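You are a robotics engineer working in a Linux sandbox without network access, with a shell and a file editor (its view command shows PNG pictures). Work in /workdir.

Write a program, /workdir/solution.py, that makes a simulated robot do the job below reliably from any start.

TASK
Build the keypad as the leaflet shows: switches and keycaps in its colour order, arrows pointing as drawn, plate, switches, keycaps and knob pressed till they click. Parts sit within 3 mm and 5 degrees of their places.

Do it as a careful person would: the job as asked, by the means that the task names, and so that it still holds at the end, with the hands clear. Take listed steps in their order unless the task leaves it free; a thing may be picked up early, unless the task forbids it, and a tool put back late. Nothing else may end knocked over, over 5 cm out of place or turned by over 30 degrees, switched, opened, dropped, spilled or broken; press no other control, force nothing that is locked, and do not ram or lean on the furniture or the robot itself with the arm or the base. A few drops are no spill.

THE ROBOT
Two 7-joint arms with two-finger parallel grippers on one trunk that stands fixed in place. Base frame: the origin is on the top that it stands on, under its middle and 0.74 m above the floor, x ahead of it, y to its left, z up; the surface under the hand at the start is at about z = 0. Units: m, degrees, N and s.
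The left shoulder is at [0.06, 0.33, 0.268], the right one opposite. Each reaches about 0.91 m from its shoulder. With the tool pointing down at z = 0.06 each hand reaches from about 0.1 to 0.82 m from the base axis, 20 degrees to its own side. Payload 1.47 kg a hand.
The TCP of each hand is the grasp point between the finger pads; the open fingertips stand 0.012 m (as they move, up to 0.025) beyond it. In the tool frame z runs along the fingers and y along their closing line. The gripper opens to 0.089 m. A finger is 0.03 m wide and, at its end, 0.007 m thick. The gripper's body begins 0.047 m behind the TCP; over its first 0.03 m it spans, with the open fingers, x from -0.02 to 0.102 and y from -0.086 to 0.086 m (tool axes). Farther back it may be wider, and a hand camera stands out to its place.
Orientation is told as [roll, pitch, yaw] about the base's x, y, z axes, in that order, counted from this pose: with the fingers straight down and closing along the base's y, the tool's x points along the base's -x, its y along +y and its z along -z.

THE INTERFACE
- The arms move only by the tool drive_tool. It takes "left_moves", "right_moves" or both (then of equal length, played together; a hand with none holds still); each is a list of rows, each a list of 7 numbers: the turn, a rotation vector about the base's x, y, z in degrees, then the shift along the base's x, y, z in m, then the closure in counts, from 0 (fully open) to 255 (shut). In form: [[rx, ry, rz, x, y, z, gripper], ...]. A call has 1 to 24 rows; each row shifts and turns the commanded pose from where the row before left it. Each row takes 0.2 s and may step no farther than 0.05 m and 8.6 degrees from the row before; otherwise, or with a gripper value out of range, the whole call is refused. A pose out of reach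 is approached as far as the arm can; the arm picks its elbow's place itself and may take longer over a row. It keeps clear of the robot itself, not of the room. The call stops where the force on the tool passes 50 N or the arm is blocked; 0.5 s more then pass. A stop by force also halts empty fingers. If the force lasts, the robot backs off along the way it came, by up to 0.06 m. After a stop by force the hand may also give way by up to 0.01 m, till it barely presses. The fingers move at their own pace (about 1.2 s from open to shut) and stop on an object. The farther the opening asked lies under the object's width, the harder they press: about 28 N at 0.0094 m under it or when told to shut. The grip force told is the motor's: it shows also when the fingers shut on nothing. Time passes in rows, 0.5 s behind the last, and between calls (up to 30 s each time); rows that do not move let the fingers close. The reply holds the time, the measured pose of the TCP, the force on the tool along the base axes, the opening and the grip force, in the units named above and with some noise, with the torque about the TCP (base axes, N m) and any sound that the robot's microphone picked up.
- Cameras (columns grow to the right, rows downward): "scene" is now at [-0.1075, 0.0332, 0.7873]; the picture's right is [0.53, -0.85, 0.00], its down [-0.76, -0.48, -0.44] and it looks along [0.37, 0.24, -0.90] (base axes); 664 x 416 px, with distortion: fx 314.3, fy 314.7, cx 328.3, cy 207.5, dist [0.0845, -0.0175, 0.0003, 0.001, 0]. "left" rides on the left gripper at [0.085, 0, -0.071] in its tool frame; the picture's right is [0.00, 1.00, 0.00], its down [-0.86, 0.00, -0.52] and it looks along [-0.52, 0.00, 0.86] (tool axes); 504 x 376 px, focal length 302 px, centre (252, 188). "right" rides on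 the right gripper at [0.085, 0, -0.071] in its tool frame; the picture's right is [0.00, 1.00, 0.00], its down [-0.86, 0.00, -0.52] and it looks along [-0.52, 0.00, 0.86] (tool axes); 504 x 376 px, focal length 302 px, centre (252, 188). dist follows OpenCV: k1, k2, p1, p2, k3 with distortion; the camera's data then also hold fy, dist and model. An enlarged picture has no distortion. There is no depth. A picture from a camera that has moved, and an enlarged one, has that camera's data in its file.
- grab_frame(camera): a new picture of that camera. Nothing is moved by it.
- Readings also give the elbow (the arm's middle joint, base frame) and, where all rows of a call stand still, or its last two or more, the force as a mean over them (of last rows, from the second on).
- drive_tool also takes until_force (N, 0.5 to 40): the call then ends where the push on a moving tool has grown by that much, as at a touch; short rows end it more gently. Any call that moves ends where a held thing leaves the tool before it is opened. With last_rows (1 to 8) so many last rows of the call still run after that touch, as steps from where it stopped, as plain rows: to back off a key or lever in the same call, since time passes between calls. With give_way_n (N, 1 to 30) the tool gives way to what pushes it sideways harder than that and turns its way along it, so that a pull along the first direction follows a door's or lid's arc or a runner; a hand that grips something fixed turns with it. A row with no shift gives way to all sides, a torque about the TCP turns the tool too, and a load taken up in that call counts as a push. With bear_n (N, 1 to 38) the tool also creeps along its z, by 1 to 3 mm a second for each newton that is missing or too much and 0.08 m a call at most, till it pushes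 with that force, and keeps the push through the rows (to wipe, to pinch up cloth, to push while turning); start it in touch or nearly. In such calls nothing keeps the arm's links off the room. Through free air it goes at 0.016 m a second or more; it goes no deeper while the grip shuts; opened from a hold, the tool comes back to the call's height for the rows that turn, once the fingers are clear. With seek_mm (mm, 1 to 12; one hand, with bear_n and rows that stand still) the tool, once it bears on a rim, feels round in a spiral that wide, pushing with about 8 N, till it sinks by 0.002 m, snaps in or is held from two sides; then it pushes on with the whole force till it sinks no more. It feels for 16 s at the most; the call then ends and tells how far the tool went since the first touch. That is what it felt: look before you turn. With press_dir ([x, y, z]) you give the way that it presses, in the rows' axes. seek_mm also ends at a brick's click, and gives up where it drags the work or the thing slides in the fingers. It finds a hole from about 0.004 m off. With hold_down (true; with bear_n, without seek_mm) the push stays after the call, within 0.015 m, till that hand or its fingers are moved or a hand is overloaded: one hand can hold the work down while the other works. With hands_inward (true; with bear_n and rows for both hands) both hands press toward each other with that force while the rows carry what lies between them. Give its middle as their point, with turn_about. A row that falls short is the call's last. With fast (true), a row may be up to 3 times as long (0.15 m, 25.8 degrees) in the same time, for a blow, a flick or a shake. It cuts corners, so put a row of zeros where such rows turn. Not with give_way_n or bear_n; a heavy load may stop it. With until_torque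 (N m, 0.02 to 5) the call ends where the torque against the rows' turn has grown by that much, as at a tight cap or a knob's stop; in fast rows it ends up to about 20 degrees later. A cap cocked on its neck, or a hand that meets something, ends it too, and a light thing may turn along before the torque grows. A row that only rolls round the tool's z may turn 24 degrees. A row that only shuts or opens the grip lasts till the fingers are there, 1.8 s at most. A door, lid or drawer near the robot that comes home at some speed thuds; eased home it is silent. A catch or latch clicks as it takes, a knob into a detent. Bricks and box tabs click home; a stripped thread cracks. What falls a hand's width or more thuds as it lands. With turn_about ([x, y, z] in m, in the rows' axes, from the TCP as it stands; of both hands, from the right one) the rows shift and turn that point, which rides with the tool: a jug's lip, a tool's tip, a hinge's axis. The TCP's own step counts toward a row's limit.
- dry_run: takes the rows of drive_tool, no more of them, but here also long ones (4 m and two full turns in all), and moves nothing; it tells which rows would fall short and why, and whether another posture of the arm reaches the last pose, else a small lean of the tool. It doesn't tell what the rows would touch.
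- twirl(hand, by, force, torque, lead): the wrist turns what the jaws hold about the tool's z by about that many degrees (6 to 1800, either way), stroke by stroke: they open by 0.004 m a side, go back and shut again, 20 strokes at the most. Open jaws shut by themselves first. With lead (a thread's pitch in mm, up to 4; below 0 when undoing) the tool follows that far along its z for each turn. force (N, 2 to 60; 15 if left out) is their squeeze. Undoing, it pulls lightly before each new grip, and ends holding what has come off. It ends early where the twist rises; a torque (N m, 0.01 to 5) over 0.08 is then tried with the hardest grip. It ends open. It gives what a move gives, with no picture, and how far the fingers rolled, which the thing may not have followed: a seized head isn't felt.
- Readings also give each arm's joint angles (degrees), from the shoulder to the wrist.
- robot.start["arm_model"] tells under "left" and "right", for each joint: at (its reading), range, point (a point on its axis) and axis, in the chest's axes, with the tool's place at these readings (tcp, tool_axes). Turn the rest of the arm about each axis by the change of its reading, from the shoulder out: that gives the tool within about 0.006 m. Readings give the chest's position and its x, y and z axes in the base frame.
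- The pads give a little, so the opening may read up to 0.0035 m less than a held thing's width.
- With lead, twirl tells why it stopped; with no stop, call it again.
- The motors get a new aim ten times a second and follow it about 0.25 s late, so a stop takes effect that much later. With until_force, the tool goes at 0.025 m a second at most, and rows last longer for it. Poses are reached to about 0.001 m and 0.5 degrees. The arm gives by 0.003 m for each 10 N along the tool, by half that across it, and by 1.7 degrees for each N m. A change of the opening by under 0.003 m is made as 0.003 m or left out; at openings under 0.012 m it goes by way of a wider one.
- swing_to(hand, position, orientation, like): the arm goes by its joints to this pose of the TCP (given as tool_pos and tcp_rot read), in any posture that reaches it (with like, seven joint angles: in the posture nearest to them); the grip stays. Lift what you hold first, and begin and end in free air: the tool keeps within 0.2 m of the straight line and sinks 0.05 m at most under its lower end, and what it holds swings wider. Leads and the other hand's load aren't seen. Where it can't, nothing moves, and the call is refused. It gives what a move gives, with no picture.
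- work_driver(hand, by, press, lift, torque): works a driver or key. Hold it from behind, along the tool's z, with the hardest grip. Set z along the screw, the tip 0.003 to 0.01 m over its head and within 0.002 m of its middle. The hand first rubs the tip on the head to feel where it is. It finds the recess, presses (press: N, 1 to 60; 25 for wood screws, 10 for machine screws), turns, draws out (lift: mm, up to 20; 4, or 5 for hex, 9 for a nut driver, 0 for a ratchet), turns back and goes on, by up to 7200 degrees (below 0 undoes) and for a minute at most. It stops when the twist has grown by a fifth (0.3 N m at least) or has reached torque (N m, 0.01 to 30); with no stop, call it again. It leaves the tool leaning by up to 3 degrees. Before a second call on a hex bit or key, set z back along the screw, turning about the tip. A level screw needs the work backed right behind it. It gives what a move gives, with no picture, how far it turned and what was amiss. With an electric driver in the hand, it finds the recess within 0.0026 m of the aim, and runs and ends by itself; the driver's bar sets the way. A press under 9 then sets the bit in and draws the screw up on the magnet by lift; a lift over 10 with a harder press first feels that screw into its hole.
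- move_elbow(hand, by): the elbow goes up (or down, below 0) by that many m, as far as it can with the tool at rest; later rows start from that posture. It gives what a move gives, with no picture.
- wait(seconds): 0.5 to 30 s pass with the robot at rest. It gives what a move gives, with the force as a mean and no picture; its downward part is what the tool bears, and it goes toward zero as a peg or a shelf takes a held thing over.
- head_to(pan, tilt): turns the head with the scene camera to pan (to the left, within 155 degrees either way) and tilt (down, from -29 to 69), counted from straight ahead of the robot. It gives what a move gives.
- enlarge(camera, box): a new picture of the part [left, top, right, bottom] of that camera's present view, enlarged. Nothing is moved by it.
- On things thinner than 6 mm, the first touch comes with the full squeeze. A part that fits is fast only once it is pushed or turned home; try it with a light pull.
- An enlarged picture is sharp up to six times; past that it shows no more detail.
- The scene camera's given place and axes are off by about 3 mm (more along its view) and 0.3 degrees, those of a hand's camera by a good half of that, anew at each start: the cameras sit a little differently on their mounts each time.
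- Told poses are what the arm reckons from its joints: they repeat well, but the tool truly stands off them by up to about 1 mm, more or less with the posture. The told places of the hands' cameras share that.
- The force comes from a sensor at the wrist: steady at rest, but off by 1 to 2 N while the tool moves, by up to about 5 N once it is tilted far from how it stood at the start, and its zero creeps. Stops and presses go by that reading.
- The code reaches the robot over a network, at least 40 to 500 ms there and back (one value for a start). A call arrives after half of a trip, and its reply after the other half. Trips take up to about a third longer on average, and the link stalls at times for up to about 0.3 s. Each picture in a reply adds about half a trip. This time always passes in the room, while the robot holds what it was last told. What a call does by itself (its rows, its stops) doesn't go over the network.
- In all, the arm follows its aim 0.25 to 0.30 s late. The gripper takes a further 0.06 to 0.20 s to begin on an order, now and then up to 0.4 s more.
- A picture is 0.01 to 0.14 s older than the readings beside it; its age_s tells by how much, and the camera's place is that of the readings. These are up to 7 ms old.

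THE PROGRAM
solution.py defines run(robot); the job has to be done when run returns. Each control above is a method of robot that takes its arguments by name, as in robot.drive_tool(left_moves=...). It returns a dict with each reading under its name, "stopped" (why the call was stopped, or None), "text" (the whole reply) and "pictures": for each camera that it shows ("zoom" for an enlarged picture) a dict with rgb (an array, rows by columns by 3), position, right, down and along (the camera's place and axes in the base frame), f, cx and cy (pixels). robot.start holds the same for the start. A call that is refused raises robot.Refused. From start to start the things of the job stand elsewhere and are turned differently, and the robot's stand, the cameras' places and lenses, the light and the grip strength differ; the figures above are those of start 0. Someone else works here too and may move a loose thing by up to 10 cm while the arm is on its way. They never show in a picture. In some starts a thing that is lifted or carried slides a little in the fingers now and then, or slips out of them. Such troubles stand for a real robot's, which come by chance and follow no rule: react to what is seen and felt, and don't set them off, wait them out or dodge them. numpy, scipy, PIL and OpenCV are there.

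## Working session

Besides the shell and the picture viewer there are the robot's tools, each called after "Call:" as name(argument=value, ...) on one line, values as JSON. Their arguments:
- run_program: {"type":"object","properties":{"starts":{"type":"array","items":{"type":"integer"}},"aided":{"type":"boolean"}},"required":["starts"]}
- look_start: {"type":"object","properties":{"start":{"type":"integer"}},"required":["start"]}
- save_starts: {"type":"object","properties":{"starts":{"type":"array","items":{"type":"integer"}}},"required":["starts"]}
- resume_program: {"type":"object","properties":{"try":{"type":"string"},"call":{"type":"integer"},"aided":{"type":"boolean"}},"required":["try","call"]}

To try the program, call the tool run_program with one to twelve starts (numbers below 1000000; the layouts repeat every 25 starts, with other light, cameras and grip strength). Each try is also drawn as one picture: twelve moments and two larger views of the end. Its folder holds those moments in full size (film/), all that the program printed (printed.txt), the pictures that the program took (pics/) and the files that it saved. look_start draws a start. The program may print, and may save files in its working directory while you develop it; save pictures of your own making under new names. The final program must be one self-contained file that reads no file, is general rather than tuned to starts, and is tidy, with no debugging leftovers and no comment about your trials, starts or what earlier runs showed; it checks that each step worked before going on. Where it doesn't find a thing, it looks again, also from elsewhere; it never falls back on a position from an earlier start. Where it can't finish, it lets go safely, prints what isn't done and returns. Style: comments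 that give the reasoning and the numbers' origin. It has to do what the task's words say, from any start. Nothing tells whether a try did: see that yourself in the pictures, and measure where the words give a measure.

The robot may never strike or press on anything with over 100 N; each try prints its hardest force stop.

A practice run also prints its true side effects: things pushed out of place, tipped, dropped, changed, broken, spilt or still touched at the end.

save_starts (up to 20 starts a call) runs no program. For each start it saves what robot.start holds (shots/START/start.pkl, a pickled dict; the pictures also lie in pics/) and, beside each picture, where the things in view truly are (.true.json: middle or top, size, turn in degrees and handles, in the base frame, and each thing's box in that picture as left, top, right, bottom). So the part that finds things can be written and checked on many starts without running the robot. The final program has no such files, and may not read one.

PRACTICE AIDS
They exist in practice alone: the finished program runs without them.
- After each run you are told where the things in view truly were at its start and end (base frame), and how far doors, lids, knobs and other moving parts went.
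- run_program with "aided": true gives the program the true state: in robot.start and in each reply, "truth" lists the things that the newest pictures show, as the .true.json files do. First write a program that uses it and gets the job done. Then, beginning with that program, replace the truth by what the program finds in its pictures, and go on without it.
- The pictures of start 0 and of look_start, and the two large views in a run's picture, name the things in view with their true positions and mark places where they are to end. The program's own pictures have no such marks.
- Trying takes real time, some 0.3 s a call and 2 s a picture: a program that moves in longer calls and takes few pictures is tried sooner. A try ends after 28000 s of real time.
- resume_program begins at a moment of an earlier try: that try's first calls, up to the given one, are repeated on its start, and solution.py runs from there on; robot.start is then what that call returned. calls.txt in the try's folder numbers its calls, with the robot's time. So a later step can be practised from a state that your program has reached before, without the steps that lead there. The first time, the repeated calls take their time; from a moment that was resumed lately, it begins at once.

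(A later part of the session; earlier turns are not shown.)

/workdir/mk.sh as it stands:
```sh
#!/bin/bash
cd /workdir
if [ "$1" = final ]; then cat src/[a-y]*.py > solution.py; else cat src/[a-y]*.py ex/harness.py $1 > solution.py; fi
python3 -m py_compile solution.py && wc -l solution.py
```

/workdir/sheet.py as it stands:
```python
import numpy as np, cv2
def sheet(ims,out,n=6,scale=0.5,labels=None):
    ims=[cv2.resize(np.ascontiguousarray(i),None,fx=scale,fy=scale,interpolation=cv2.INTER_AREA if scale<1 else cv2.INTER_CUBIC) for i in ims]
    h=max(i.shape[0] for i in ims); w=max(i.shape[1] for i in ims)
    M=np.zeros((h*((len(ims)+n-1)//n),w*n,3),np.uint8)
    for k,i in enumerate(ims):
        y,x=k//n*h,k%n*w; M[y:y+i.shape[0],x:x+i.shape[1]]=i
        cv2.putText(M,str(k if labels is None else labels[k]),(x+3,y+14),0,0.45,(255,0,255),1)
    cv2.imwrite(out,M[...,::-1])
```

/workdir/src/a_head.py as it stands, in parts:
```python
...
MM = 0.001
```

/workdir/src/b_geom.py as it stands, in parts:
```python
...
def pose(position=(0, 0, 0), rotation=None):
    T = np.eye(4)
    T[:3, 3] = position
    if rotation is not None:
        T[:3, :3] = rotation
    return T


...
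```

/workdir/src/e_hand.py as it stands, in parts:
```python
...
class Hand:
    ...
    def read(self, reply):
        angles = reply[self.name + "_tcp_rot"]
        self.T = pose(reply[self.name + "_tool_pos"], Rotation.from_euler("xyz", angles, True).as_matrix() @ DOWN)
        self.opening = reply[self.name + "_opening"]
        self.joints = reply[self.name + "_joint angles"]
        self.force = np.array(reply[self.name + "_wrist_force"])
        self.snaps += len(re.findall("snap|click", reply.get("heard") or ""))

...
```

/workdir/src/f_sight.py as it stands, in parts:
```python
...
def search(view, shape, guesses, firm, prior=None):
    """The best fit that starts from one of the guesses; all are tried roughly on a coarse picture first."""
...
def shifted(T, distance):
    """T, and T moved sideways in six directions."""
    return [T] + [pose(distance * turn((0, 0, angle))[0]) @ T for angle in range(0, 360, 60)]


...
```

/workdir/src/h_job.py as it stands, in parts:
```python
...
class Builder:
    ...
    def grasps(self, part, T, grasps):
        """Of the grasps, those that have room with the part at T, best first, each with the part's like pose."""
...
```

```bash
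cd /workdir && cat src/g_room.py
```

```text
# ---------------------------------------------------------------------------
# Room for the hand: a map of heights, and the ways to take hold of a part
# ---------------------------------------------------------------------------

HOLDER_TOP = 6 * MM


def stamp(heights, shape, T):
    """Raise the map to the top of each of the shape's solids."""
    for solid in shape.solids:
        corners = apply(T, solid.corners)
        cover = np.zeros(heights.shape, np.uint8)
        cv2.fillConvexPoly(cover, cv2.convexHull(np.int32(np.stack(cell_of(corners)[::-1], 1))), 1)
        np.maximum(heights, corners[:, 2].max(), out=heights, where=cover > 0)


def fixed_heights(overview, parts, base):
    """Heights of all that is no part of the kit."""
    near = np.zeros(GRID.shape[:2], np.float32)
    for part in parts:
        stamp(near, part.shape, part.T)
    near = cv2.dilate(near, disc(0.009)) > 0
    grey = overview.best("grey") > 0.5
    # What is broad and isn't the table top is a holder. Anything else, like the tray, is at most 3 cm high.
    covered = ~overview.bare & overview.seen
    heights = HOLDER_TOP * patches(covered & (grey | ~near | ~patches(~grey & covered, 0.04)), 0.04)
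    heights[patches(covered & ~grey & ~near, 0.014)] = 0.03
    for centre, radius, top in ((base, 0.064, 0.02), (base, 0.048, 0.2), ((0, 0), 0.055, 0.2)):
        heights[np.linalg.norm(GRID - centre, axis=-1) < radius] = top
    return np.maximum(heights, overview.leaflets).astype(np.float32)


def hand_points(closed, opened):
    """Points on the hand in the tool frame, with the fingers anywhere between two openings."""
    tip, points = tip_reach(closed) / MM, []
    for back in (0, 7, 14, 21, 28, 35, 45, 55):
        outer = opened / MM / 2 + np.interp(back, (0, 20, 35, 55), (8, 11, 20, 42))
        across = np.linspace(closed / MM / 2, outer, 4) if back == 0 else (outer,) if back < 30 else (outer, outer - 12, 0)
        points += [(x, side * y, tip - back) for x in np.linspace(-15, 15, 6) for y in across for side in (1, -1)]
    points += [(x, y, z) for x in (60, 85, 106) for y in (-26, 0, 26) for z in (-44, -110)]
    return np.vstack([np.array(points) * MM] + [ring(100, z, sides=12) for z in (-70, -140, -220, -300)])


def part_points(part):
    """Points on the underside of a part."""
    x, y = (np.linspace(-size / 2, size / 2, round(size / 0.008) + 1) for size in part.size[:2])
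    return np.stack(np.meshgrid(x, y, [0.0]), -1).reshape(-1, 3)


class Obstacles:
    """The fixed things and some parts, widened by a narrow and by a wide margin."""

    def __init__(self, fixed, parts):
        self.heights = fixed.copy()
        for part in parts:
            stamp(self.heights, part.shape, part.T)
        self.widened = {wide: cv2.dilate(self.heights, disc(4.5 * MM if wide else 1.5 * MM)) for wide in (False, True)}

    def clear(self, poses, points, wide=False):
        """For each pose: whether all points stay a millimetre above everything."""
        placed = points @ np.swapaxes(poses[..., :3, :3], -1, -2) + poses[..., None, :3, 3]
        return np.all(placed[..., 2] > self.widened[wide][cell_of(placed)] + MM, -1)


# width: between the gripped faces. seat: height of its underside in the built keypad. entry: the height at which it
# first meets the keypad on its way down. fine: (x, height) of the fingertips with which it can be built in; the
# fingers are 30 wide and the keys 19 apart, so they stand off toward the end of the row that is still empty.
# rough: (x, width, heights of the fingertips, top of the face) for merely moving it. All in mm.
Kind = namedtuple("Kind", "width seat entry fine rough")
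KINDS = {
    "case": Kind(50, 0, 0, (), [(x, 50, (2, 7.3), 15) for x in (0, -25, 25, -48, 48)]),
    "board": Kind(9, 11.7, 15, ((32, 5),), ((40, 9, (4.5,), 10), (40, 6, (10.6,), 19))),
    "plate": Kind(50, 16, 32, [(x, z) for z in (-1.5, 1.3) for x in (0, -20, 20)], [(x, 50, (-4, 1.3), 5.5) for x in (0, -25, 25)]),
    "switch": Kind(14.5, 16, 21, ((5, 6.3), (5, 7.3)), ((0, 14.5, (1.5, 4.5, 7.3), 11.6),)),
    "cap": Kind(18.2, 27.6, 31.2, ((6.5, 1.3), (6.5, 4), (6.5, 7.1)), ((0, 18.2, (1.3, 4, 7.1), 11.2),)),
    "knob": Kind(20, 23, 32, ((0, 3), (0, 7.3), (7, 3), (7, 7.3)), ((0, 20, (2, 7.3), 15),)),
}

# tool: its pose in the part's frame. askew: how far the closing fingers will turn the part. width and opening in m.
Grasp = namedtuple("Grasp", "tool askew width opening fine cost")


def gripping(x, height, yaw, width, lean=0.0, offset=0.0):
    """The tool's pose in a part's frame, with the fingertips' lowest corner at that height (mm)."""
    tips = tool_pose(offset * MM, 0, (height + 15 * abs(math.sin(math.radians(lean)))) * MM, 0, lean)
    return flat(x * MM, 0, 0, yaw) @ tips @ pose((0, 0, -tip_reach(width * MM)))


def fine_grasps(part):
    """Upright grasps that close across the row, with the camera at either end."""
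    kind = KINDS[part.kind]
    opening = (kind.width + (8 if part.small else 11)) * MM
    return [Grasp(gripping(x, height, yaw, kind.width), 0, kind.width * MM, opening, True, 0.7 * rank)
            for rank, (x, height) in enumerate(kind.fine) for yaw in (0, 180)]


def rough_grasps(part):
    """All grasps that hold the part well enough to carry it; the cost grows as the pads bite less."""
    grasps = []
    for x, width, heights, top in KINDS[part.kind].rough:
        is_round = part.kind in ("knob", "board")
        yaws = range(0, 360, 15 if is_round else 90 if part.small else 180)
        askews = (0, -15, 15, -28, 28) if part.small and not is_round else (0,)
        for height, lean, offset in product(heights, (0, -12, 12, -19, 19, -25, 25), (0, -7, 7)):
            # The pads end 1.5 mm before the tips; a flat face reaches some way toward the lower corner.
            slope = math.tan(math.radians(lean))
            bite = top - height - 1.5 - (14.5 - (0 if is_round else 4)) * abs(slope) - offset * slope
            if bite < 2.3:
                continue
            for yaw, askew in product(yaws, askews):
                span = width * (math.cos(math.radians(askew)) + abs(math.sin(math.radians(askew))))
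                cost = 6 + 8 / bite + abs(lean) / 15 + abs(askew) / 9 + abs(offset) / 15 + (0 if is_round else abs(x) / 30)
                tool = gripping(x, height, yaw + askew, width, lean, offset)
                grasps.append(Grasp(tool, askew, width * MM, round(span + (8 if part.small else 11)) * MM, False, cost))
    return grasps
```

```bash
cd /workdir && cat src/h_job.py
```

```text
# ---------------------------------------------------------------------------
# The job
# ---------------------------------------------------------------------------

# Where the camera looks straight down from 0.4 m (x, y, yaw of the tool). The first three cover the work place.
LOOKOUTS = ((0.31, 0.37, -90), (0.31, 0.28, 90), (0.30, 0.03, 90))
MORE_LOOKOUTS = ((0.18, 0.10, 120), (0.25, -0.10, 0), (0.24, 0.50, -110), (0.40, 0.45, 180))
HOVER = 0.045  # clears every loose part, and what slips out of the fingers doesn't fall far
ATTEMPTS = 10


class Setback(Exception):
    """A step didn't work out; the job goes on from what is then seen."""


class Builder:
    """Builds the keypad with the left hand. The case stands for the keypad, and its shape grows with each step."""

    def __init__(self, robot):
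        self.hand = Hand(robot, "left")
        self.parts = kit()
        self.keypad = self.parts[0]
        self.built = []
        self.oriented = False
        self.held = None  # (part, grasp, the part's pose in the tool frame)
        self.fixed = np.full(GRID.shape[:2], 0.03, np.float32)
        self.gains = None

    # -- moving ---------------------------------------------------------------

    def lying(self):
        """The things that lie on the table, as far as they have been found."""
        held = self.held and self.held[0]
        return [part for part in self.parts if part.T is not None and part is not held and part not in self.built]

    def obstacles(self, *ignored):
        return Obstacles(self.fixed, [part for part in self.lying() if part not in ignored])

    def route(self, goal, then=()):
        """Poses that lead clear of everything to goal, from where the arm can go on to the poses in then."""
        hand, start, obstacles = self.hand, self.hand.aim, self.obstacles()
        points = hand_points(hand.opening, max(hand.opening, 0.03))
        if self.held:
            points = np.vstack([points, apply(self.held[2], part_points(self.held[0]))])
        asked = 0
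        for lift, radius in product((0, 0.05, 0.14), (None, 0.3, 0.23)):
            level = max(start[2, 3], goal[2, 3]) + lift
            ends = [raised(T, level - T[2, 3]) for T in (start, goal)] if lift else [start, goal]
            # At a middling radius the upright hand turns freely, clear of both its own base and the leaflet.
            vias = [flat(*hand.base, z, bearing) @ tool_pose(radius, 0, 0, twist)
                    for _, bearing, z, twist in hand.polar(np.array(ends))] if radius else []
            stops = [start, ends[0], *vias, ends[1], goal]
            poses = [T for A, B in zip(stops, stops[1:]) if A is not B for T in hand.arc(A, B)]
            between = np.array(poses[1:-1]).reshape(-1, 4, 4)
            if obstacles.clear(between, points, True).all() and hand.reaches(between[1:]).all():
                if hand.can_follow(poses + list(then)):
                    return poses
                asked += 1
                if asked == 3:
                    break
        return None

    def follow(self, poses):
        if not self.hand.move(*poses):
            raise Setback("the arm was stopped on its way")

    def go(self, goals, then=lambda goal: ()):
        """Go to the first of the goals that can be reached."""
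        for goal in goals:
            poses = self.route(goal, then(goal))
            if poses:
                self.follow(poses)
                return goal
        raise Setback("the arm finds no way")

    def straighten_arm(self):
        """Reset the arm's posture in free air if it has drifted far."""
        hand = self.hand
        if abs(hand.joints[2]) > 45 and not self.held:
            _, bearing, _, twist = hand.polar(hand.aim)
            self.go([flat(*hand.base, 0.17, bearing) @ tool_pose(0.25, 0, 0, np.clip(twist, 60, 300))])
            hand.upright_elbow()

    def viewpoints(self, point, distance, yaws, leans=(0,)):
        """Free tool poses from which the camera looks at the point."""
        poses = np.array([tool_pose(0, 0, 0, yaw, lean) for lean in leans for yaw in yaws])
        cameras = poses @ self.hand.mount
        poses[:, :3, 3] = point - distance * cameras[:, :3, 2] - cameras[:, :3, 3]
        return poses[self.hand.reaches(poses) & self.obstacles().clear(poses, hand_points(0, FULL_OPENING), True)]

    # -- looking --------------------------------------------------------------

    def survey(self, wanted):
        """Find everything anew from above; if one of the wanted parts is missing, look from more places."""
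        hand, before = self.hand, self.keypad.T
        sought = [part for part in self.parts if part not in self.built and not (self.held and part is self.held[0])]
        stands, views = [], []
        for lookouts in (LOOKOUTS, MORE_LOOKOUTS):
            for x, y, yaw in lookouts:
                poses = self.viewpoints(np.array([x, y, 0]), 0.4, (yaw,), (31,))
                if not any(map(self.route, poses)):
                    continue
                stands.append(self.go(poses))
                if self.gains is None and hand.opening > 0.088:
                    hand.calibrate()
                views.append(hand.picture())
            if not views:
                raise Setback("the hand gets to no place to look from")
            overview = Overview(views)
            self.gains = overview.gains
            self.fixed = fixed_heights(overview, self.lying(), hand.base)
            for part in sought:
                part.T = None
            self.identify(sought, overview, stands)
            self.fixed = fixed_heights(overview, self.lying(), hand.base)
            if all(part.T is not None for part in wanted):
                break
        if before is None or self.keypad.T is None or not is_near(before, self.keypad.T, 8, 8):
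            self.oriented = False
        for part in wanted:
            if part.T is None:
                raise Setback(f"the {part.name} is nowhere to be seen")

    def identify(self, parts, overview, stands):
        """Go through each part's candidates, likeliest first, and enlarge them from where they are seen best."""
        candidates = {part: overview.candidates(part, 4) for part in parts}
        for rank in range(4):
            jobs = []
            for part in parts:
                if part.T is None and rank < len(candidates[part]):
                    place = candidates[part][rank]
                    outline = apply(place, rect(*(part.size[:2] / MM + 8), 0))
                    sight = [view.colours(outline[None])[1].sum() - np.linalg.norm((view.eye - place[:3, 3])[:2])
                             for view in overview.views]
                    jobs.append((np.argmax(sight), part, place, outline))
            for index, part, place, outline in sorted(jobs, key=lambda job: -job[0]):
                if any(other.small and np.linalg.norm(other.T[:2, 3] - place[:2, 3]) < 0.009 for other in self.lying()):
                    continue
                if not is_near(self.hand.aim, stands[index], 20, 5):
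                    self.go([stands[index]])
                view = self.hand.look(outline, 1.1)
                ground = HOLDER_TOP * (self.fixed[cell_of(place[:3, 3])] > 0)
                place[2, 3] = ground + part.middle[2]
                self.accept(part, view, *recognise(view, part, place), 3 * MM)

    def accept(self, part, view, T, quality, doubt):
        """Take a fit as the part's pose if shape and colour agree; doubt is how far its height may be off."""
        if quality < (0.5 if part.kind == "knob" else 0.62) or (part.small and not has_colour(view, part, self.gains, T)):
            return False
        if tilt_of(T) < (4 if part.small else 2) and T[2, 2] > 0:
            # The distance is the fit's weak point, so slide it along the line of sight onto what it lies on.
            z = min((0, HOLDER_TOP), key=lambda z: abs(z - T[2, 3]))
            z = z if abs(z - T[2, 3]) < doubt else T[2, 3]
            middle = apply(T, part.middle)
            middle = view.on_plane(view.project(middle), z + part.middle[2])
            T = flat(*middle[:2], z, yaw_of(T))
        part.T = T
        return True

    def refine(self, part):
        """Look closely at a part from where the hand is; False if it isn't where it was."""
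        view = self.hand.look(apply(part.T, part.shape.corners()), 1.7 if part.small else 1.15)
        if self.held:
            view.blockers += [(solid.moved(self.hand.T @ self.held[2]), 1.5 * MM) for solid in self.held[0].shape.solids]
        T, quality = search(view, part.shape, shifted(part.T, 2.5 * MM), (8, 8, 3, 5, 5, 8))
        if quality < 0.7:
            T, quality = max((T, quality), recognise(view, part, part.T @ pose(part.middle)), key=lambda found: found[1])
        if part is self.keypad and abs(wrap(yaw_of(T) - yaw_of(part.T))) > 90:
            T = T @ flat(0, 0, 0, 180)
        return self.accept(part, view, T, quality, 1.5 * MM)

    def relocate(self, part):
        if not self.refine(part):
            part.T = None
            raise Setback(f"the {part.name} has moved")

    def look_in_hand(self, view):
        """Measure how the held part sits between the fingers, which centre it and keep it from rolling."""
        part, grasp, inside = self.held
        expected = self.hand.T @ inside
        guesses = [self.hand.T @ pose((x * MM, 0, z * MM)) @ inside for x, z in ((0, 0), (-2, 0), (2, 0), (0, 2), (0, -2))]
        T, quality = search(view, part.shape, guesses, (3, 3, 2, 4, 4, 4), expected)
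        if quality < 0.5:
            return False
        self.held = part, grasp, inverse(self.hand.T) @ T
        return True

    # -- taking and putting down ----------------------------------------------

    def seat(self, part, keypad=None):
        return (self.keypad.T if keypad is None else keypad) @ pose((part.x * MM, 0, KINDS[part.kind].seat * MM))

    def usable(self, part, keypad):
        """The fine grasps with which the hand can put the part into a keypad at that pose."""
        obstacles = self.obstacles(part, self.keypad)
        goals = [(grasp, self.seat(part, keypad) @ grasp.tool) for grasp in fine_grasps(part)]
        return [grasp for grasp, goal in goals if self.hand.reaches(goal) and self.hand.polar(goal)[0] > 0.195
                and obstacles.clear(goal, hand_points(grasp.width, grasp.opening), True)]

    def grasps(self, part, T, grasps):
        """Of the grasps, those that have room with the part at T, best first, each with the part's like pose."""
        obstacles, found = self.obstacles(part), []
        twist = self.hand.polar(self.hand.aim)[3]
        for key in {(grasp.width, grasp.opening, grasp.fine) for grasp in grasps}:
            alike = [T @ flat(0, 0, 0, yaw) for yaw in range(0, 360, part.symmetry if key[2] else 360)]
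            pairs = [(grasp, U) for grasp in grasps if (grasp.width, grasp.opening, grasp.fine) == key for U in alike]
            goals, points = np.array([U @ grasp.tool for grasp, U in pairs]), hand_points(*key[:2])
            wrists = self.hand.polar(goals @ WRIST)
            costs = 2.5 * ~obstacles.clear(goals, points, True) + np.abs(wrists[:, 3] - twist) / 200
            costs += np.clip(0.21 - wrists[:, 0], 0, 1) * 150 + np.clip(np.abs(wrists[:, 3] - 180) - 130, 0, 90) / 15
            free = self.hand.reaches(goals) & obstacles.clear(goals, points) & (goals[:, 2, 2] < -0.75)
            found += [(costs[i] + pairs[i][0].cost, *pairs[i]) for i in np.flatnonzero(free)]
        return [(grasp, U) for _, grasp, U in sorted(found, key=lambda entry: entry[0])]

    def reach_for(self, part, grasps):
        """Hover over the part with open fingers, after a close look, and return the grasp; None if there is none."""
        hand, seen = self.hand, False
        for _ in range(5):
            for grasp, T in self.grasps(part, part.T, grasps)[:12]:
                goal = T @ grasp.tool
                hover = goal @ pose((0, 0, -HOVER))
                poses = self.route(hover, [goal])
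                if poses:
                    break
            else:
                if seen:
                    return None
                self.go(self.viewpoints(part.T[:3, 3], 0.2, range(0, 360, 30), (0, -20, 25))[:12])
                self.relocate(part)
                seen = True
                continue
            arrived = seen and is_near(hand.aim, hover, 8, 10)
            part.T = T
            hand.set_opening(grasp.opening)
            self.follow(poses)
            if arrived:
                return grasp
            hand.grip(grasp.opening)
            self.relocate(part)
            if not seen:
                for other in self.lying():
                    if other.small and other is not part and np.linalg.norm(other.T[:2, 3] - goal[:2, 3]) < 0.042:
                        self.refine(other)
            seen = True
        raise Setback(f"the {part.name} doesn't keep still")

    def take(self, part, grasps):
        """Pick the part up with the best of the grasps; False if none has room."""
        hand = self.hand
        grasp = self.reach_for(part, grasps)
        if grasp is None:
            return False
        goal = part.T @ grasp.tool
        if hand.lower(goal, 4):
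            short = hand.T[2, 3] - goal[2, 3]
            if short > 1.5 * MM:
                # Something unseen stands under one of the fingers.
                tips = apply(hand.T, hand_points(hand.opening, hand.opening)[:48])
                np.maximum.at(self.fixed, cell_of(tips), tips[:, 2].min())
                raise Setback(f"a finger met something beside the {part.name}")
            hand.rise(0.7 * MM)
        hand.grip(0)
        if abs(hand.opening - grasp.width) > 3.5 * MM:
            hand.grip(grasp.opening)
            raise Setback(f"the fingers missed the {part.name}")
        self.held = part, grasp, inverse(hand.T) @ part.T @ flat(0, 0, 0, grasp.askew)
        hand.rise(HOVER)
        self.check_hold()
        return True

    def check_hold(self):
        part, grasp, _ = self.held
        if self.hand.opening < max(2 * MM, grasp.width - 4.5 * MM):
            self.held = part.T = None
            raise Setback(f"the {part.name} slipped out of the fingers")

    def let_go(self):
        part, grasp, inside = self.held
        part.T, self.held = self.hand.T @ inside, None
        self.hand.grip(self.hand.opening + 6 * MM)

    def free_places(self, part):
        """Level poses for the part on the bare table, those with much room and a short way there first."""
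        taken = (self.obstacles(part).heights > 0) | (np.abs(GRID - (0.27, 0.14)) > (0.2, 0.25)).any(-1)
        room = ndimage.distance_transform_edt(~taken) * CELL
        spots = GRID[::6, ::6][room[::6, ::6] > part.size[1] / 2 + 0.008]
        radius = np.linalg.norm(spots - self.hand.base, axis=1)
        cost = np.linalg.norm(spots - self.hand.T[:2, 3], axis=1) + 3 * np.clip(0.25 - radius, 0, 1)
        cost -= 6 * np.minimum(room[cell_of(spots)], 0.04 + part.size[0] / 4)
        start = yaw_of(self.hand.T @ self.held[2])
        for spot in spots[np.argsort(cost)]:
            for change in sorted(range(-180, 180, 15), key=abs):
                T = flat(*spot, 0, start + change)
                if room[cell_of(apply(T, part_points(part)))].min() > 0.008:
                    yield T

    def put_aside(self):
        """Set the held part down on the table where it can be taken for building or, if it is the case, built on."""
        hand = self.hand
        self.check_hold()
        self.look_in_hand(hand.look(apply(hand.T @ self.held[2], self.held[0].shape.corners()), 1.5))
        part, grasp, inside = self.held
        obstacles, points = self.obstacles(), hand_points(grasp.width, grasp.opening)
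        wanted = fine_grasps(part) if part is self.keypad or self.keypad.T is None else self.usable(part, self.keypad.T)

        def serves(T):
            return self.workable(T) if part is self.keypad else self.grasps(part, T, wanted[:2])

        goals = (T @ inverse(inside) for T in self.free_places(part))
        goals = (G for G in goals if hand.reaches(G) and obstacles.clear(raised(G, 5 * MM), points, True) and serves(G @ inside))
        hover = self.go(islice((raised(G, HOVER) for G in goals), 12), lambda hover: [raised(hover, -HOVER)])
        self.check_hold()
        hand.lower(raised(hover, -HOVER - 3 * MM), 4)
        self.check_hold()
        self.let_go()
        part.T = flat(*part.T[:2, 3], 0, yaw_of(part.T))
        hand.move(hand.aim @ pose((0, 0, -HOVER)))

    def shift(self, part):
        """Move a part to a better place; if its neighbours leave the fingers no room, move one of them first."""
        others = sorted((other for other in self.lying() if other is not part and other.small),
                        key=lambda other: np.linalg.norm(other.T[:2, 3] - part.T[:2, 3]))
        for thing in [part] + others[:2]:
            if self.take(thing, rough_grasps(thing)):
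                return self.put_aside()
        raise Setback(f"the fingers can't get at the {part.name}")

    # -- building -------------------------------------------------------------

    def workable(self, T):
        """Whether the remaining parts can be built into a keypad at that pose."""
        remaining = {part.kind + str(part.x): part for part in self.parts[1:] if part not in self.built}
        return tilt_of(T) < 2 and all(self.usable(part, T) for part in remaining.values())

    def orient(self):
        """Turn the keypad's frame so that the orange label is on its -y side, as in the leaflet."""
        keypad, shares = self.keypad, {}
        label = np.stack(np.meshgrid(np.linspace(-50, -24, 14), [-25.2], np.linspace(4, 9, 3)), -1)[0] * MM
        for half_turn in (0, 180):
            T = keypad.T @ flat(0, 0, 0, half_turn)
            poses = self.viewpoints(T[:3, 3], 0.21, yaw_of(T) + np.array([90, 65, 115, 45, 135]), (0, 12))
            if any(map(self.route, poses)):
                self.go(poses)
                self.relocate(keypad)
                points = apply(keypad.T @ flat(0, 0, 0, half_turn), label)
                rgb, _ = self.hand.look(points.reshape(-1, 3), 2).colours(points)
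                shares[half_turn] = np.mean(likeness(rgb * self.gains / (rgb * self.gains).mean(-1, keepdims=True), "label"))
        if not shares:
            raise Setback("the case's label can't be seen")
        half_turn = max((0, 180), key=lambda angle: shares.get(angle, 0.35))
        keypad.T = keypad.T @ flat(0, 0, 0, half_turn)
        self.oriented = True

    def insert(self):
        """Lower the held part into its seat, feeling for the rim and trying again a little to the side."""
        hand, keypad = self.hand, self.keypad
        part, grasp, _ = self.held
        kind = KINDS[part.kind]
        self.go([raised(self.seat(part) @ grasp.tool, HOVER)], lambda hover: [raised(hover, -HOVER)])
        self.check_hold()
        self.relocate(keypad)
        if not self.workable(keypad.T):
            raise Setback("the keypad has moved")
        above = (kind.entry - kind.seat + 4) * MM
        self.follow([raised(self.seat(part) @ inverse(self.held[2]), above + 3 * MM)])
        for x, y in ((0, 0), (0, 0), (0.6, 0), (-0.6, 0), (0, 0.6), (0, -0.6), (1.1, 0), (-1.1, 0)):
            self.check_hold()
            self.line_up()
            inside = self.held[2]
            if not is_near(inverse(inside), grasp.tool, 2.5 if part.small else 8, 4 if part.small else 8, part.kind == "knob"):
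                raise Setback(f"the {part.name} has slid in the fingers")
            goal = self.seat(part) @ pose((x * MM, y * MM, 0)) @ inverse(inside)
            self.follow([raised(goal, above - 2 * MM)])
            hand.move(raised(goal, -3 * MM), step=MM, until_force=4)
            self.check_hold()
            if hand.T[2, 3] - goal[2, 3] < min(2.4, (kind.entry - kind.seat) * 0.6) * MM:
                return self.let_go()
            hand.move(raised(hand.aim, goal[2, 3] + above - hand.aim[2, 3]), step=0.004)
        raise Setback(f"the {part.name} doesn't go into its seat")

    def line_up(self):
        """Measure the held part and the keypad below it in one picture, so that the camera's own errors cancel."""
        hand, keypad = self.hand, self.keypad
        part, _, inside = self.held
        around = apply(self.seat(part), rect(56, 56, 5) if part.small else rect(135, 55, 0))
        view = hand.look(np.vstack([around, apply(hand.T @ inside, part.shape.corners())]), 1.05)
        if not self.look_in_hand(view):
            raise Setback(f"the {part.name} can't be made out between the fingers")
        view.blockers += [(solid.moved(hand.T @ self.held[2]), 0.7 * MM) for solid in part.shape.solids]
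        T, quality = fit(view, keypad.shape, keypad.T, (1.5, 1.5, 0.02, 0.02, 0.02, 0.5), (10, 6, 4, 3))
        if quality > 0.6:
            keypad.T = T

    def press(self, part):
        """Push the part with the shut fingertips, a few newtons more at a time, till it clicks; tell whether it did."""
        hand = self.hand
        grasp = min(self.usable(part, self.keypad.T), key=lambda g: np.linalg.norm(row_between(hand.aim, self.seat(part) @ g.tool)[:3]))
        yaw = yaw_of(grasp.tool @ pose(rotation=DOWN))
        home = self.seat(part) @ gripping(KINDS[part.kind].fine[0][0] * (part.kind != "plate"), part.size[2] / MM, yaw, 0)
        clear = max(home[2, 3] + 0.008, 0 if part.small else self.keypad.T[2, 3] + 0.036 + tip_reach(0))
        self.follow([raised(hand.aim, clear - hand.aim[2, 3])])
        hand.grip(0)
        self.follow([raised(home, clear - home[2, 3])])
        snaps, rest = hand.snaps, hand.force
        hand.move(raised(home, -2 * MM), step=1.5 * MM, until_force=4)
        for _ in range(24):
            push = hand.force - rest
            if hand.snaps > snaps or push[2] > 44:
                break
            # The arm gives 0.3 mm a newton, and pushes sideways as it bends: steer that away.
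            row = np.r_[0, 0, 0, np.clip(0.12 * push[:2], -0.8, 0.8) * MM, -0.3 * min(5, 46 - push[2]) * MM]
            if not hand.drive([row, np.zeros(6), np.zeros(6)], loaded=True):
                break
        hand.move(raised(home, 2 * MM), step=0.004, loaded=True)
        return hand.snaps > snaps

    def is_seated(self, part):
        """Look at the keypad from above with the fingers open, and tell whether the part lies in its place."""
        hand = self.hand
        hand.set_opening(0.06)
        self.follow([raised(hand.aim, self.seat(part)[2, 3] + 0.085 - hand.aim[2, 3])])
        hand.grip(0.06)
        bare = self.keypad.shape
        self.keypad.shape = self.grown(part)
        found = self.refine(self.keypad)
        self.keypad.shape = bare
        part.T = self.seat(part)
        view = hand.look(apply(part.T, part.shape.corners()), 1.7 if part.small else 1.15)
        view.blockers += [(solid.moved(self.keypad.T), -0.2 * MM) for solid in bare.solids]
        T, quality = search(view, part.shape, shifted(part.T, 1.5 * MM), (3, 3, 2, 3, 3, 5))
        return found and quality > 0.5 and is_near(T, part.T, 2.5, 4, part.kind == "knob")

    def grown(self, part):
        """The keypad's shape with one more part in it; the plate covers the board and most of the case."""
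        seat = self.seat(part, np.eye(4))
        if part.kind == "plate":
            return Shape().add(case_shape(), np.eye(4), 0.2).add(self.built[0].shape, self.seat(self.built[0], np.eye(4)), 0).add(part.shape, seat)
        return Shape().add(self.keypad.shape, np.eye(4)).add(part.shape, seat, 0.5)

    def attempt(self, part):
        """One go at getting the part in; returns True once it is."""
        keypad = self.keypad
        self.straighten_arm()
        if keypad.T is None or part.T is None:
            self.survey([keypad, part])
        if self.held:
            self.put_aside()
        if not self.workable(keypad.T):
            return self.shift(keypad)
        if not self.oriented:
            self.orient()
        if not self.take(part, self.usable(part, keypad.T) + rough_grasps(part)):
            return self.shift(part)
        if not self.held[1].fine:
            return self.put_aside()
        self.insert()
        if part.kind != "board" and not self.press(part):
            raise Setback(f"the {part.name} doesn't click")
        if not self.is_seated(part):
            part.T = None
            raise Setback(f"the {part.name} isn't in its place")
        keypad.shape = self.grown(part)
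        keypad.colour, keypad.symmetry = "slate or board" if part.kind == "board" else "white", 360
        self.built.append(part)
        return True

    def back_off(self):
        """Get clear after a setback."""
        hand = self.hand
        if hand.T[2, 3] < 0.09:
            hand.rise(min(HOVER, 0.1 - hand.T[2, 3]))
        if self.held and hand.opening < 2 * MM:
            self.held[0].T = self.held = None

    def build(self):
        """Work through the leaflet's steps; returns what stopped the job, or None."""
        for part in self.parts[1:]:
            trouble = "too many regrasps"
            for _ in range(ATTEMPTS):
                try:
                    if self.attempt(part):
                        break
                except Setback as setback:
                    trouble = str(setback)
                    self.back_off()
            else:
                return trouble
        return None


def run(robot):
    # The left hand reaches everything, so the right one is put out of its way, turning with its arm.
    right = Hand(robot, "right")
    right.rise(0.04)
    right.move(*right.arc(right.aim, tool_pose(0.3, -0.5, 0.34, right.polar(right.T)[3] - 35)))
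    builder = Builder(robot)
    builder.hand.rise(0.03)
    trouble = builder.build()
    builder.hand.rise(0.1)
    if trouble:
        print(f"Stopped because {trouble}. Not built in:", ", ".join(p.name for p in builder.parts[1:] if p not in builder.built))
```

```bash
cd /workdir && cat runs/024_start8/log.txt | head -120; cat dev.py; ls runs/024_start8; ls runs | tail -5
```

```text
[   4     10] attempt board
[   4     10]   straighten_arm
[   4     10]     -> None [-58.4, -17.9, 34.0, 124.4, 10.5, 70.9, 150.7]
[   4     10]   survey [2]
[  21     29]     see board (237.9,153.2,0.1 y-67.5 t0.2) q=0.91 OK (237.9,153.3,0.0 y-67.5 t0.0)
[  22     29]     see plate (326.9,17.5,14.2 y-87.9 t0.5) q=0.99 OK (326.9,17.5,14.2 y-87.9 t0.0)
[  23     29]     see red switch (185.6,-17.9,5.7 y7.6 t0.2) q=0.87 OK (185.7,-17.9,6.0 y7.6 t0.0)
[  24     29]     see yellow switch (169.5,61.6,0.2 y4.0 t0.8) q=0.25 NO 
[  25     29]     see knob (171.2,60.7,-0.7 y11.8 t0.2) q=0.80 OK (171.4,60.7,0.0 y11.8 t0.0)
[  28     39]     see case (357.9,180.7,0.1 y20.4 t0.5) q=0.93 OK (357.9,180.6,0.0 y20.4 t0.0)
[  29     39]     see green keycap (121.5,257.5,0.2 y-96.1 t0.5) q=0.84 OK (121.4,257.6,0.0 y-96.1 t0.0)
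[  30     39]     see orange keycap (409.5,302.9,5.8 y18.7 t22.6) q=0.93 OK (409.5,302.9,5.8 y18.7 t22.6)
[  31     39]     see purple keycap (199.7,241.4,0.1 y-95.5 t0.4) q=0.90 OK (199.7,241.5,0.0 y-95.5 t0.0)
[  35     53]     see blue switch (338.4,436.8,6.4 y20.3 t0.1) q=0.90 OK (338.4,436.9,6.0 y20.3 t0.0)
[  36     53]     see brown switch (280.9,384.8,6.7 y-1.0 t2.9) q=0.73 OK (281.2,384.9,6.0 y-1.0 t0.0)
[  37     53]     see teal keycap (405.3,374.6,5.8 y-105.9 t0.9) q=0.93 OK (405.2,374.5,6.0 y-105.9 t0.0)
[  38     53]     see yellow switch (190.9,427.9,5.1 y-4.2 t29.0) q=0.93 OK (190.9,427.9,5.1 y-4.2 t29.0)
[  38     53]   orient
[  42     62]     see case (359.0,180.6,0.4 y20.5 t0.3) q=0.90 OK (358.9,180.8,0.0 y20.5 t0.0)
[  48     71]     see case (359.5,180.6,0.1 y20.5 t0.3) q=0.93 OK (359.5,180.5,0.0 y20.5 t0.0)
[  49     71]     -> None (359.5,180.5,0.0 y-159.5 t0.0)
[  49     71]   take board [434]
[  49     71]     reach_for board [434]
[  53     80]       see board (237.5,152.7,-1.0 y-67.4 t0.2) q=0.91 OK (237.8,151.9,0.0 y-67.4 t0.0)
[  55     82]       -> G(fine=True askew=0 c=0.0 (32.0,0.0,29.8 y0.0 t0.0)) 
[  58     89]     -> True 
[  58     89]   insert
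[  61     93]     see case (359.7,181.3,-0.0 y-159.5 t0.9) q=0.95 OK (359.5,181.2,0.0 y-159.5 t0.0)
[  62     95]     part in seat frame (-0.0,-0.4,9.8 y0.2 t0.3) [ 0.  -0.3 -0.1]
[  63     95]     in hand board q=0.84 tool-nominal deg [ 0.7  0.1 -0.1] mm [ 0.52 -0.08  0.56] op=8.9
[  63     95]     keypad moved [0.33 0.25] -0.06
[  65     99]     stopped: stopped in row 9 (left hand): the force on the tool changed by as much [0.3292, 0.1692, 0.0418] [-0.4, -0.4, 0.3]
[  65     99]     part in seat frame (-0.2,0.5,-0.4 y0.0 t0.2) [-0.4 -0.4  0.3]
[  66    101]   is_seated board
[  69    104]     see case (359.8,181.3,-0.2 y-159.5 t0.8) q=0.89 OK (359.6,181.1,0.0 y-159.5 t0.0)
[  70    104]     -> True 
[  70    104]   seated (-0.1,-0.2,0.4 y0.8 t1.0) q=0.88
[  70    104]   -> True 
[  70    104] attempt plate
[  70    104]   straighten_arm
[  70    104]     -> None [56.1, -19.7, -27.4, 159.2, -13.5, 38.6, -119.0]
[  70    104]   take plate [132]
[  70    104]     reach_for plate [132]
[  74    110]       see plate (327.4,17.2,13.7 y-87.8 t0.2) q=0.95 OK (327.4,17.2,13.7 y-87.8 t0.0)
[  76    112]       -> G(fine=True askew=0 c=0.0 (0.0,0.0,21.1 y0.0 t0.0)) 
[  79    120]     -> True 
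[  79    120]   insert
[  82    124]     see case (359.3,181.4,3.1 y-159.1 t4.0) q=0.84 OK (359.3,181.4,3.1 y-159.1 t4.0)
[  82    124]     SETBACK the keypad has moved
[  83    125] attempt plate
[  83    125]   straighten_arm
[  83    125]     -> None [51.5, -14.7, -26.2, 154.3, -9.8, 39.6, -125.5]
[  83    125]   put_aside
[  84    125]     in hand plate q=0.90 tool-nominal deg [0.8 0.1 0.2] mm [ 0.   -0.18 -0.37] op=50.2
[  84    125]     SETBACK the arm finds no way
[  84    125] attempt plate
[  84    125]   straighten_arm
[  84    125]     -> None [51.5, -14.7, -26.2, 154.3, -9.8, 39.6, -125.5]
[  84    125]   put_aside
[  85    125]     in hand plate q=0.90 tool-nominal deg [0.9 0.  0.2] mm [-0.   -0.18 -0.37] op=50.2
[  85    125]     SETBACK the arm finds no way
[  85    125] attempt plate
[  85    125]   straighten_arm
[  85    125]     -> None [51.5, -14.7, -26.2, 154.3, -9.8, 39.6, -125.5]
[  85    125]   put_aside
[  86    125]     in hand plate q=0.90 tool-nominal deg [0.9 0.1 0.2] mm [-0.01 -0.17 -0.38] op=50.2
[  86    125]     SETBACK the arm finds no way
[  86    125] attempt plate
[  86    125]   straighten_arm
[  86    125]     -> None [51.5, -14.7, -26.2, 154.3, -9.8, 39.6, -125.5]
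[  86    125]   put_aside
[  87    125]     in hand plate q=0.90 tool-nominal deg [0.9 0.  0.2] mm [-0.01 -0.18 -0.38] op=50.2
[  87    125]     SETBACK the arm finds no way
[  88    187] END real 226 pics 34
import glob,pickle,json
import numpy as np
exec(''.join(open(f).read() for f in sorted(glob.glob('/workdir/src/[a-y]*.py'))),globals())
from sheet import sheet
def overlay(view,shape,T,up=1,col=(255,0,0),im=None):
    if im is None: im=cv2.resize(view.rgb,None,fx=up,fy=up,interpolation=cv2.INTER_CUBIC)
    p,_,w,_=shape.samples(apply(inverse(T),view.eye),4/view.scale(T[:3,3])/up)
    p=apply(T,p); k=np.ones(len(p),bool)
    for s,m in view.blockers: k&=~s.hides(view.eye,p,m)
    for u,v in (view.project(p[k])+.5)*up-.5:
        if 0<=u<im.shape[1]-1 and 0<=v<im.shape[0]-1: im[int(round(v)),int(round(u))]=col
    return im
def gam(im,g=0.6): return (255*(im/255.)**g).astype(np.uint8)
def desc(T): return f"p={np.round(T[:3,3]*1000,2)} yaw={yaw_of(T):.2f} tilt={tilt_of(T):.2f}"
def loadpic(path):
    from PIL import Image
    p=json.load(open(path.replace('.png','.json'))); p['rgb']=np.array(Image.open(path).convert('RGB')); return p
calls.txt
film
film.png
keep.pkl
log.txt
pics
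printed.txt
solution.py
021_start8
021_start9
022_start8
023_start8
024_start8
```

View /workdir/start0/pics/000_scene.png

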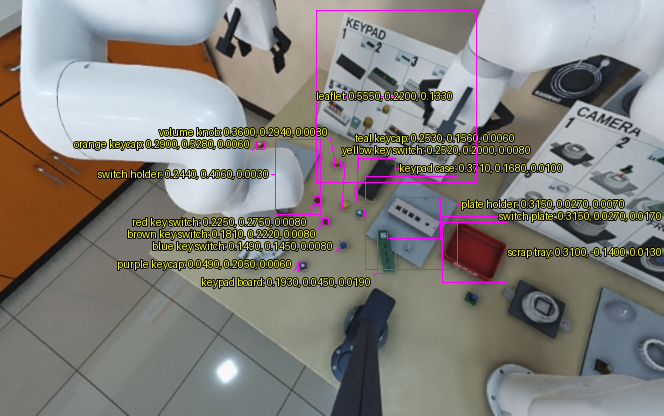

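```bash
cd /workdir && python3 - <<'E'
import re
p='src/h_job.py'; s=open(p).read()
s=s.replace('''        T, quality = search(view, part.shape, shifted(part.T, 2.5 * MM), (8, 8, 3, 5, 5, 8))
        if quality < 0.7:
''','''        firm = (8, 8, 0.5, 0.2, 0.2, 8) if part is self.keypad and self.built else (8, 8, 3, 5, 5, 8)
        T, quality = search(view, part.shape, shifted(part.T, 2.5 * MM), firm)
        if quality < 0.7:
''')
s=s.replace('''    def grasps(self, part, T, grasps):
        """Of the grasps, those that have room with the part at T, best first, each with the part's like pose."""
        obstacles, found = self.obstacles(part), []
''','''    def grasps(self, part, T, grasps, obstacles):
        """Of the grasps, those that have room with the part at T, best first, each with the part's like pose."""
        found = []
''')
s=s.replace("self.grasps(part, part.T, grasps)[:12]","self.grasps(part, part.T, grasps, self.obstacles(part))[:12]")
s=s.replace("self.grasps(part, T, wanted[:2])","self.grasps(part, T, wanted, obstacles)")
open(p,'w').write(s)
E
./mk.sh
```

```text
1445 solution.py
```

Call:
run_program(starts=[8])

```text
start 8: the program ran to its end; ended at 496 s after 340 calls; force stops 0; side effects: none; picture: runs/025_start8/film.png
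truly, at the start (base frame, m): keypad case middle [0.359, 0.181, 0.01], turned -159.0 degrees; keypad board middle [0.238, 0.153, 0.01], turned -67.0 degrees; switch plate middle [0.328, 0.018, 0.017], turned -87.0 degrees; red key switch middle [0.185, -0.02, 0.008], turned 98.0 degrees; green keycap middle [0.122, 0.256, 0.006], turned -96.0 degrees; orange keycap middle [0.412, 0.304, 0.01], turned 21.0 degrees; purple keycap middle [0.2, 0.241, 0.006], turned -95.0 degrees; teal keycap middle [0.404, 0.375, 0.012], turned -106.0 degrees; volume knob middle [0.172, 0.06, 0.008], turned -92.0 degrees; leaflet middle [0.567, 0.134, 0.133], turned -90.0 degrees; plate holder middle [0.328, 0.018, 0.007], turned -87.0 degrees; switch holder middle [0.301, 0.375, 0.003], turned -93.0 degrees; phone case pack middle [0.798, -0.034, 0.248], turned -90.0 degrees; scrap tray middle [0.36, -0.19, 0.013], turned -90.0 degrees; earphone pack middle [0.787, -0.187, 0.248], turned -90.0 degrees; holder pack middle [0.8, -0.034, 0.488], turned -90.0 degrees
truly, at the end (base frame, m): keypad case middle [0.359, 0.181, 0.01], turned -159.0 degrees; keypad board middle [0.359, 0.181, 0.022], turned -159.0 degrees; switch plate middle [0.359, 0.181, 0.019], turned -159.0 degrees; red key switch middle [0.401, 0.197, 0.024], turned -69.0 degrees; blue key switch middle [0.384, 0.19, 0.024], turned -159.0 degrees; green keycap middle [0.228, 0.141, 0.006], turned -96.0 degrees; purple keycap middle [0.291, 0.231, 0.006], turned -98.0 degrees; teal keycap middle [0.404, 0.375, 0.012], turned -106.0 degrees; volume knob middle [0.172, 0.06, 0.008], turned -92.0 degrees; switch holder middle [0.301, 0.375, 0.003], turned -93.0 degrees; plate holder middle [0.328, 0.018, 0.007],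 turned -87.0 degrees; leaflet middle [0.567, 0.134, 0.133], turned -90.0 degrees; clear dome middle [0.395, -0.503, 0.026], turned -90.0 degrees; camera parts holder middle [0.33, -0.545, 0.003], turned -90.0 degrees; leaflet middle [0.599, -0.4, 0.133], turned -90.0 degrees; new lens middle [0.25, -0.23, 0.012], turned -90.0 degrees
Stopped because too many regrasps. Not built in: yellow switch, green keycap, orange keycap, purple keycap, teal keycap, knob
```

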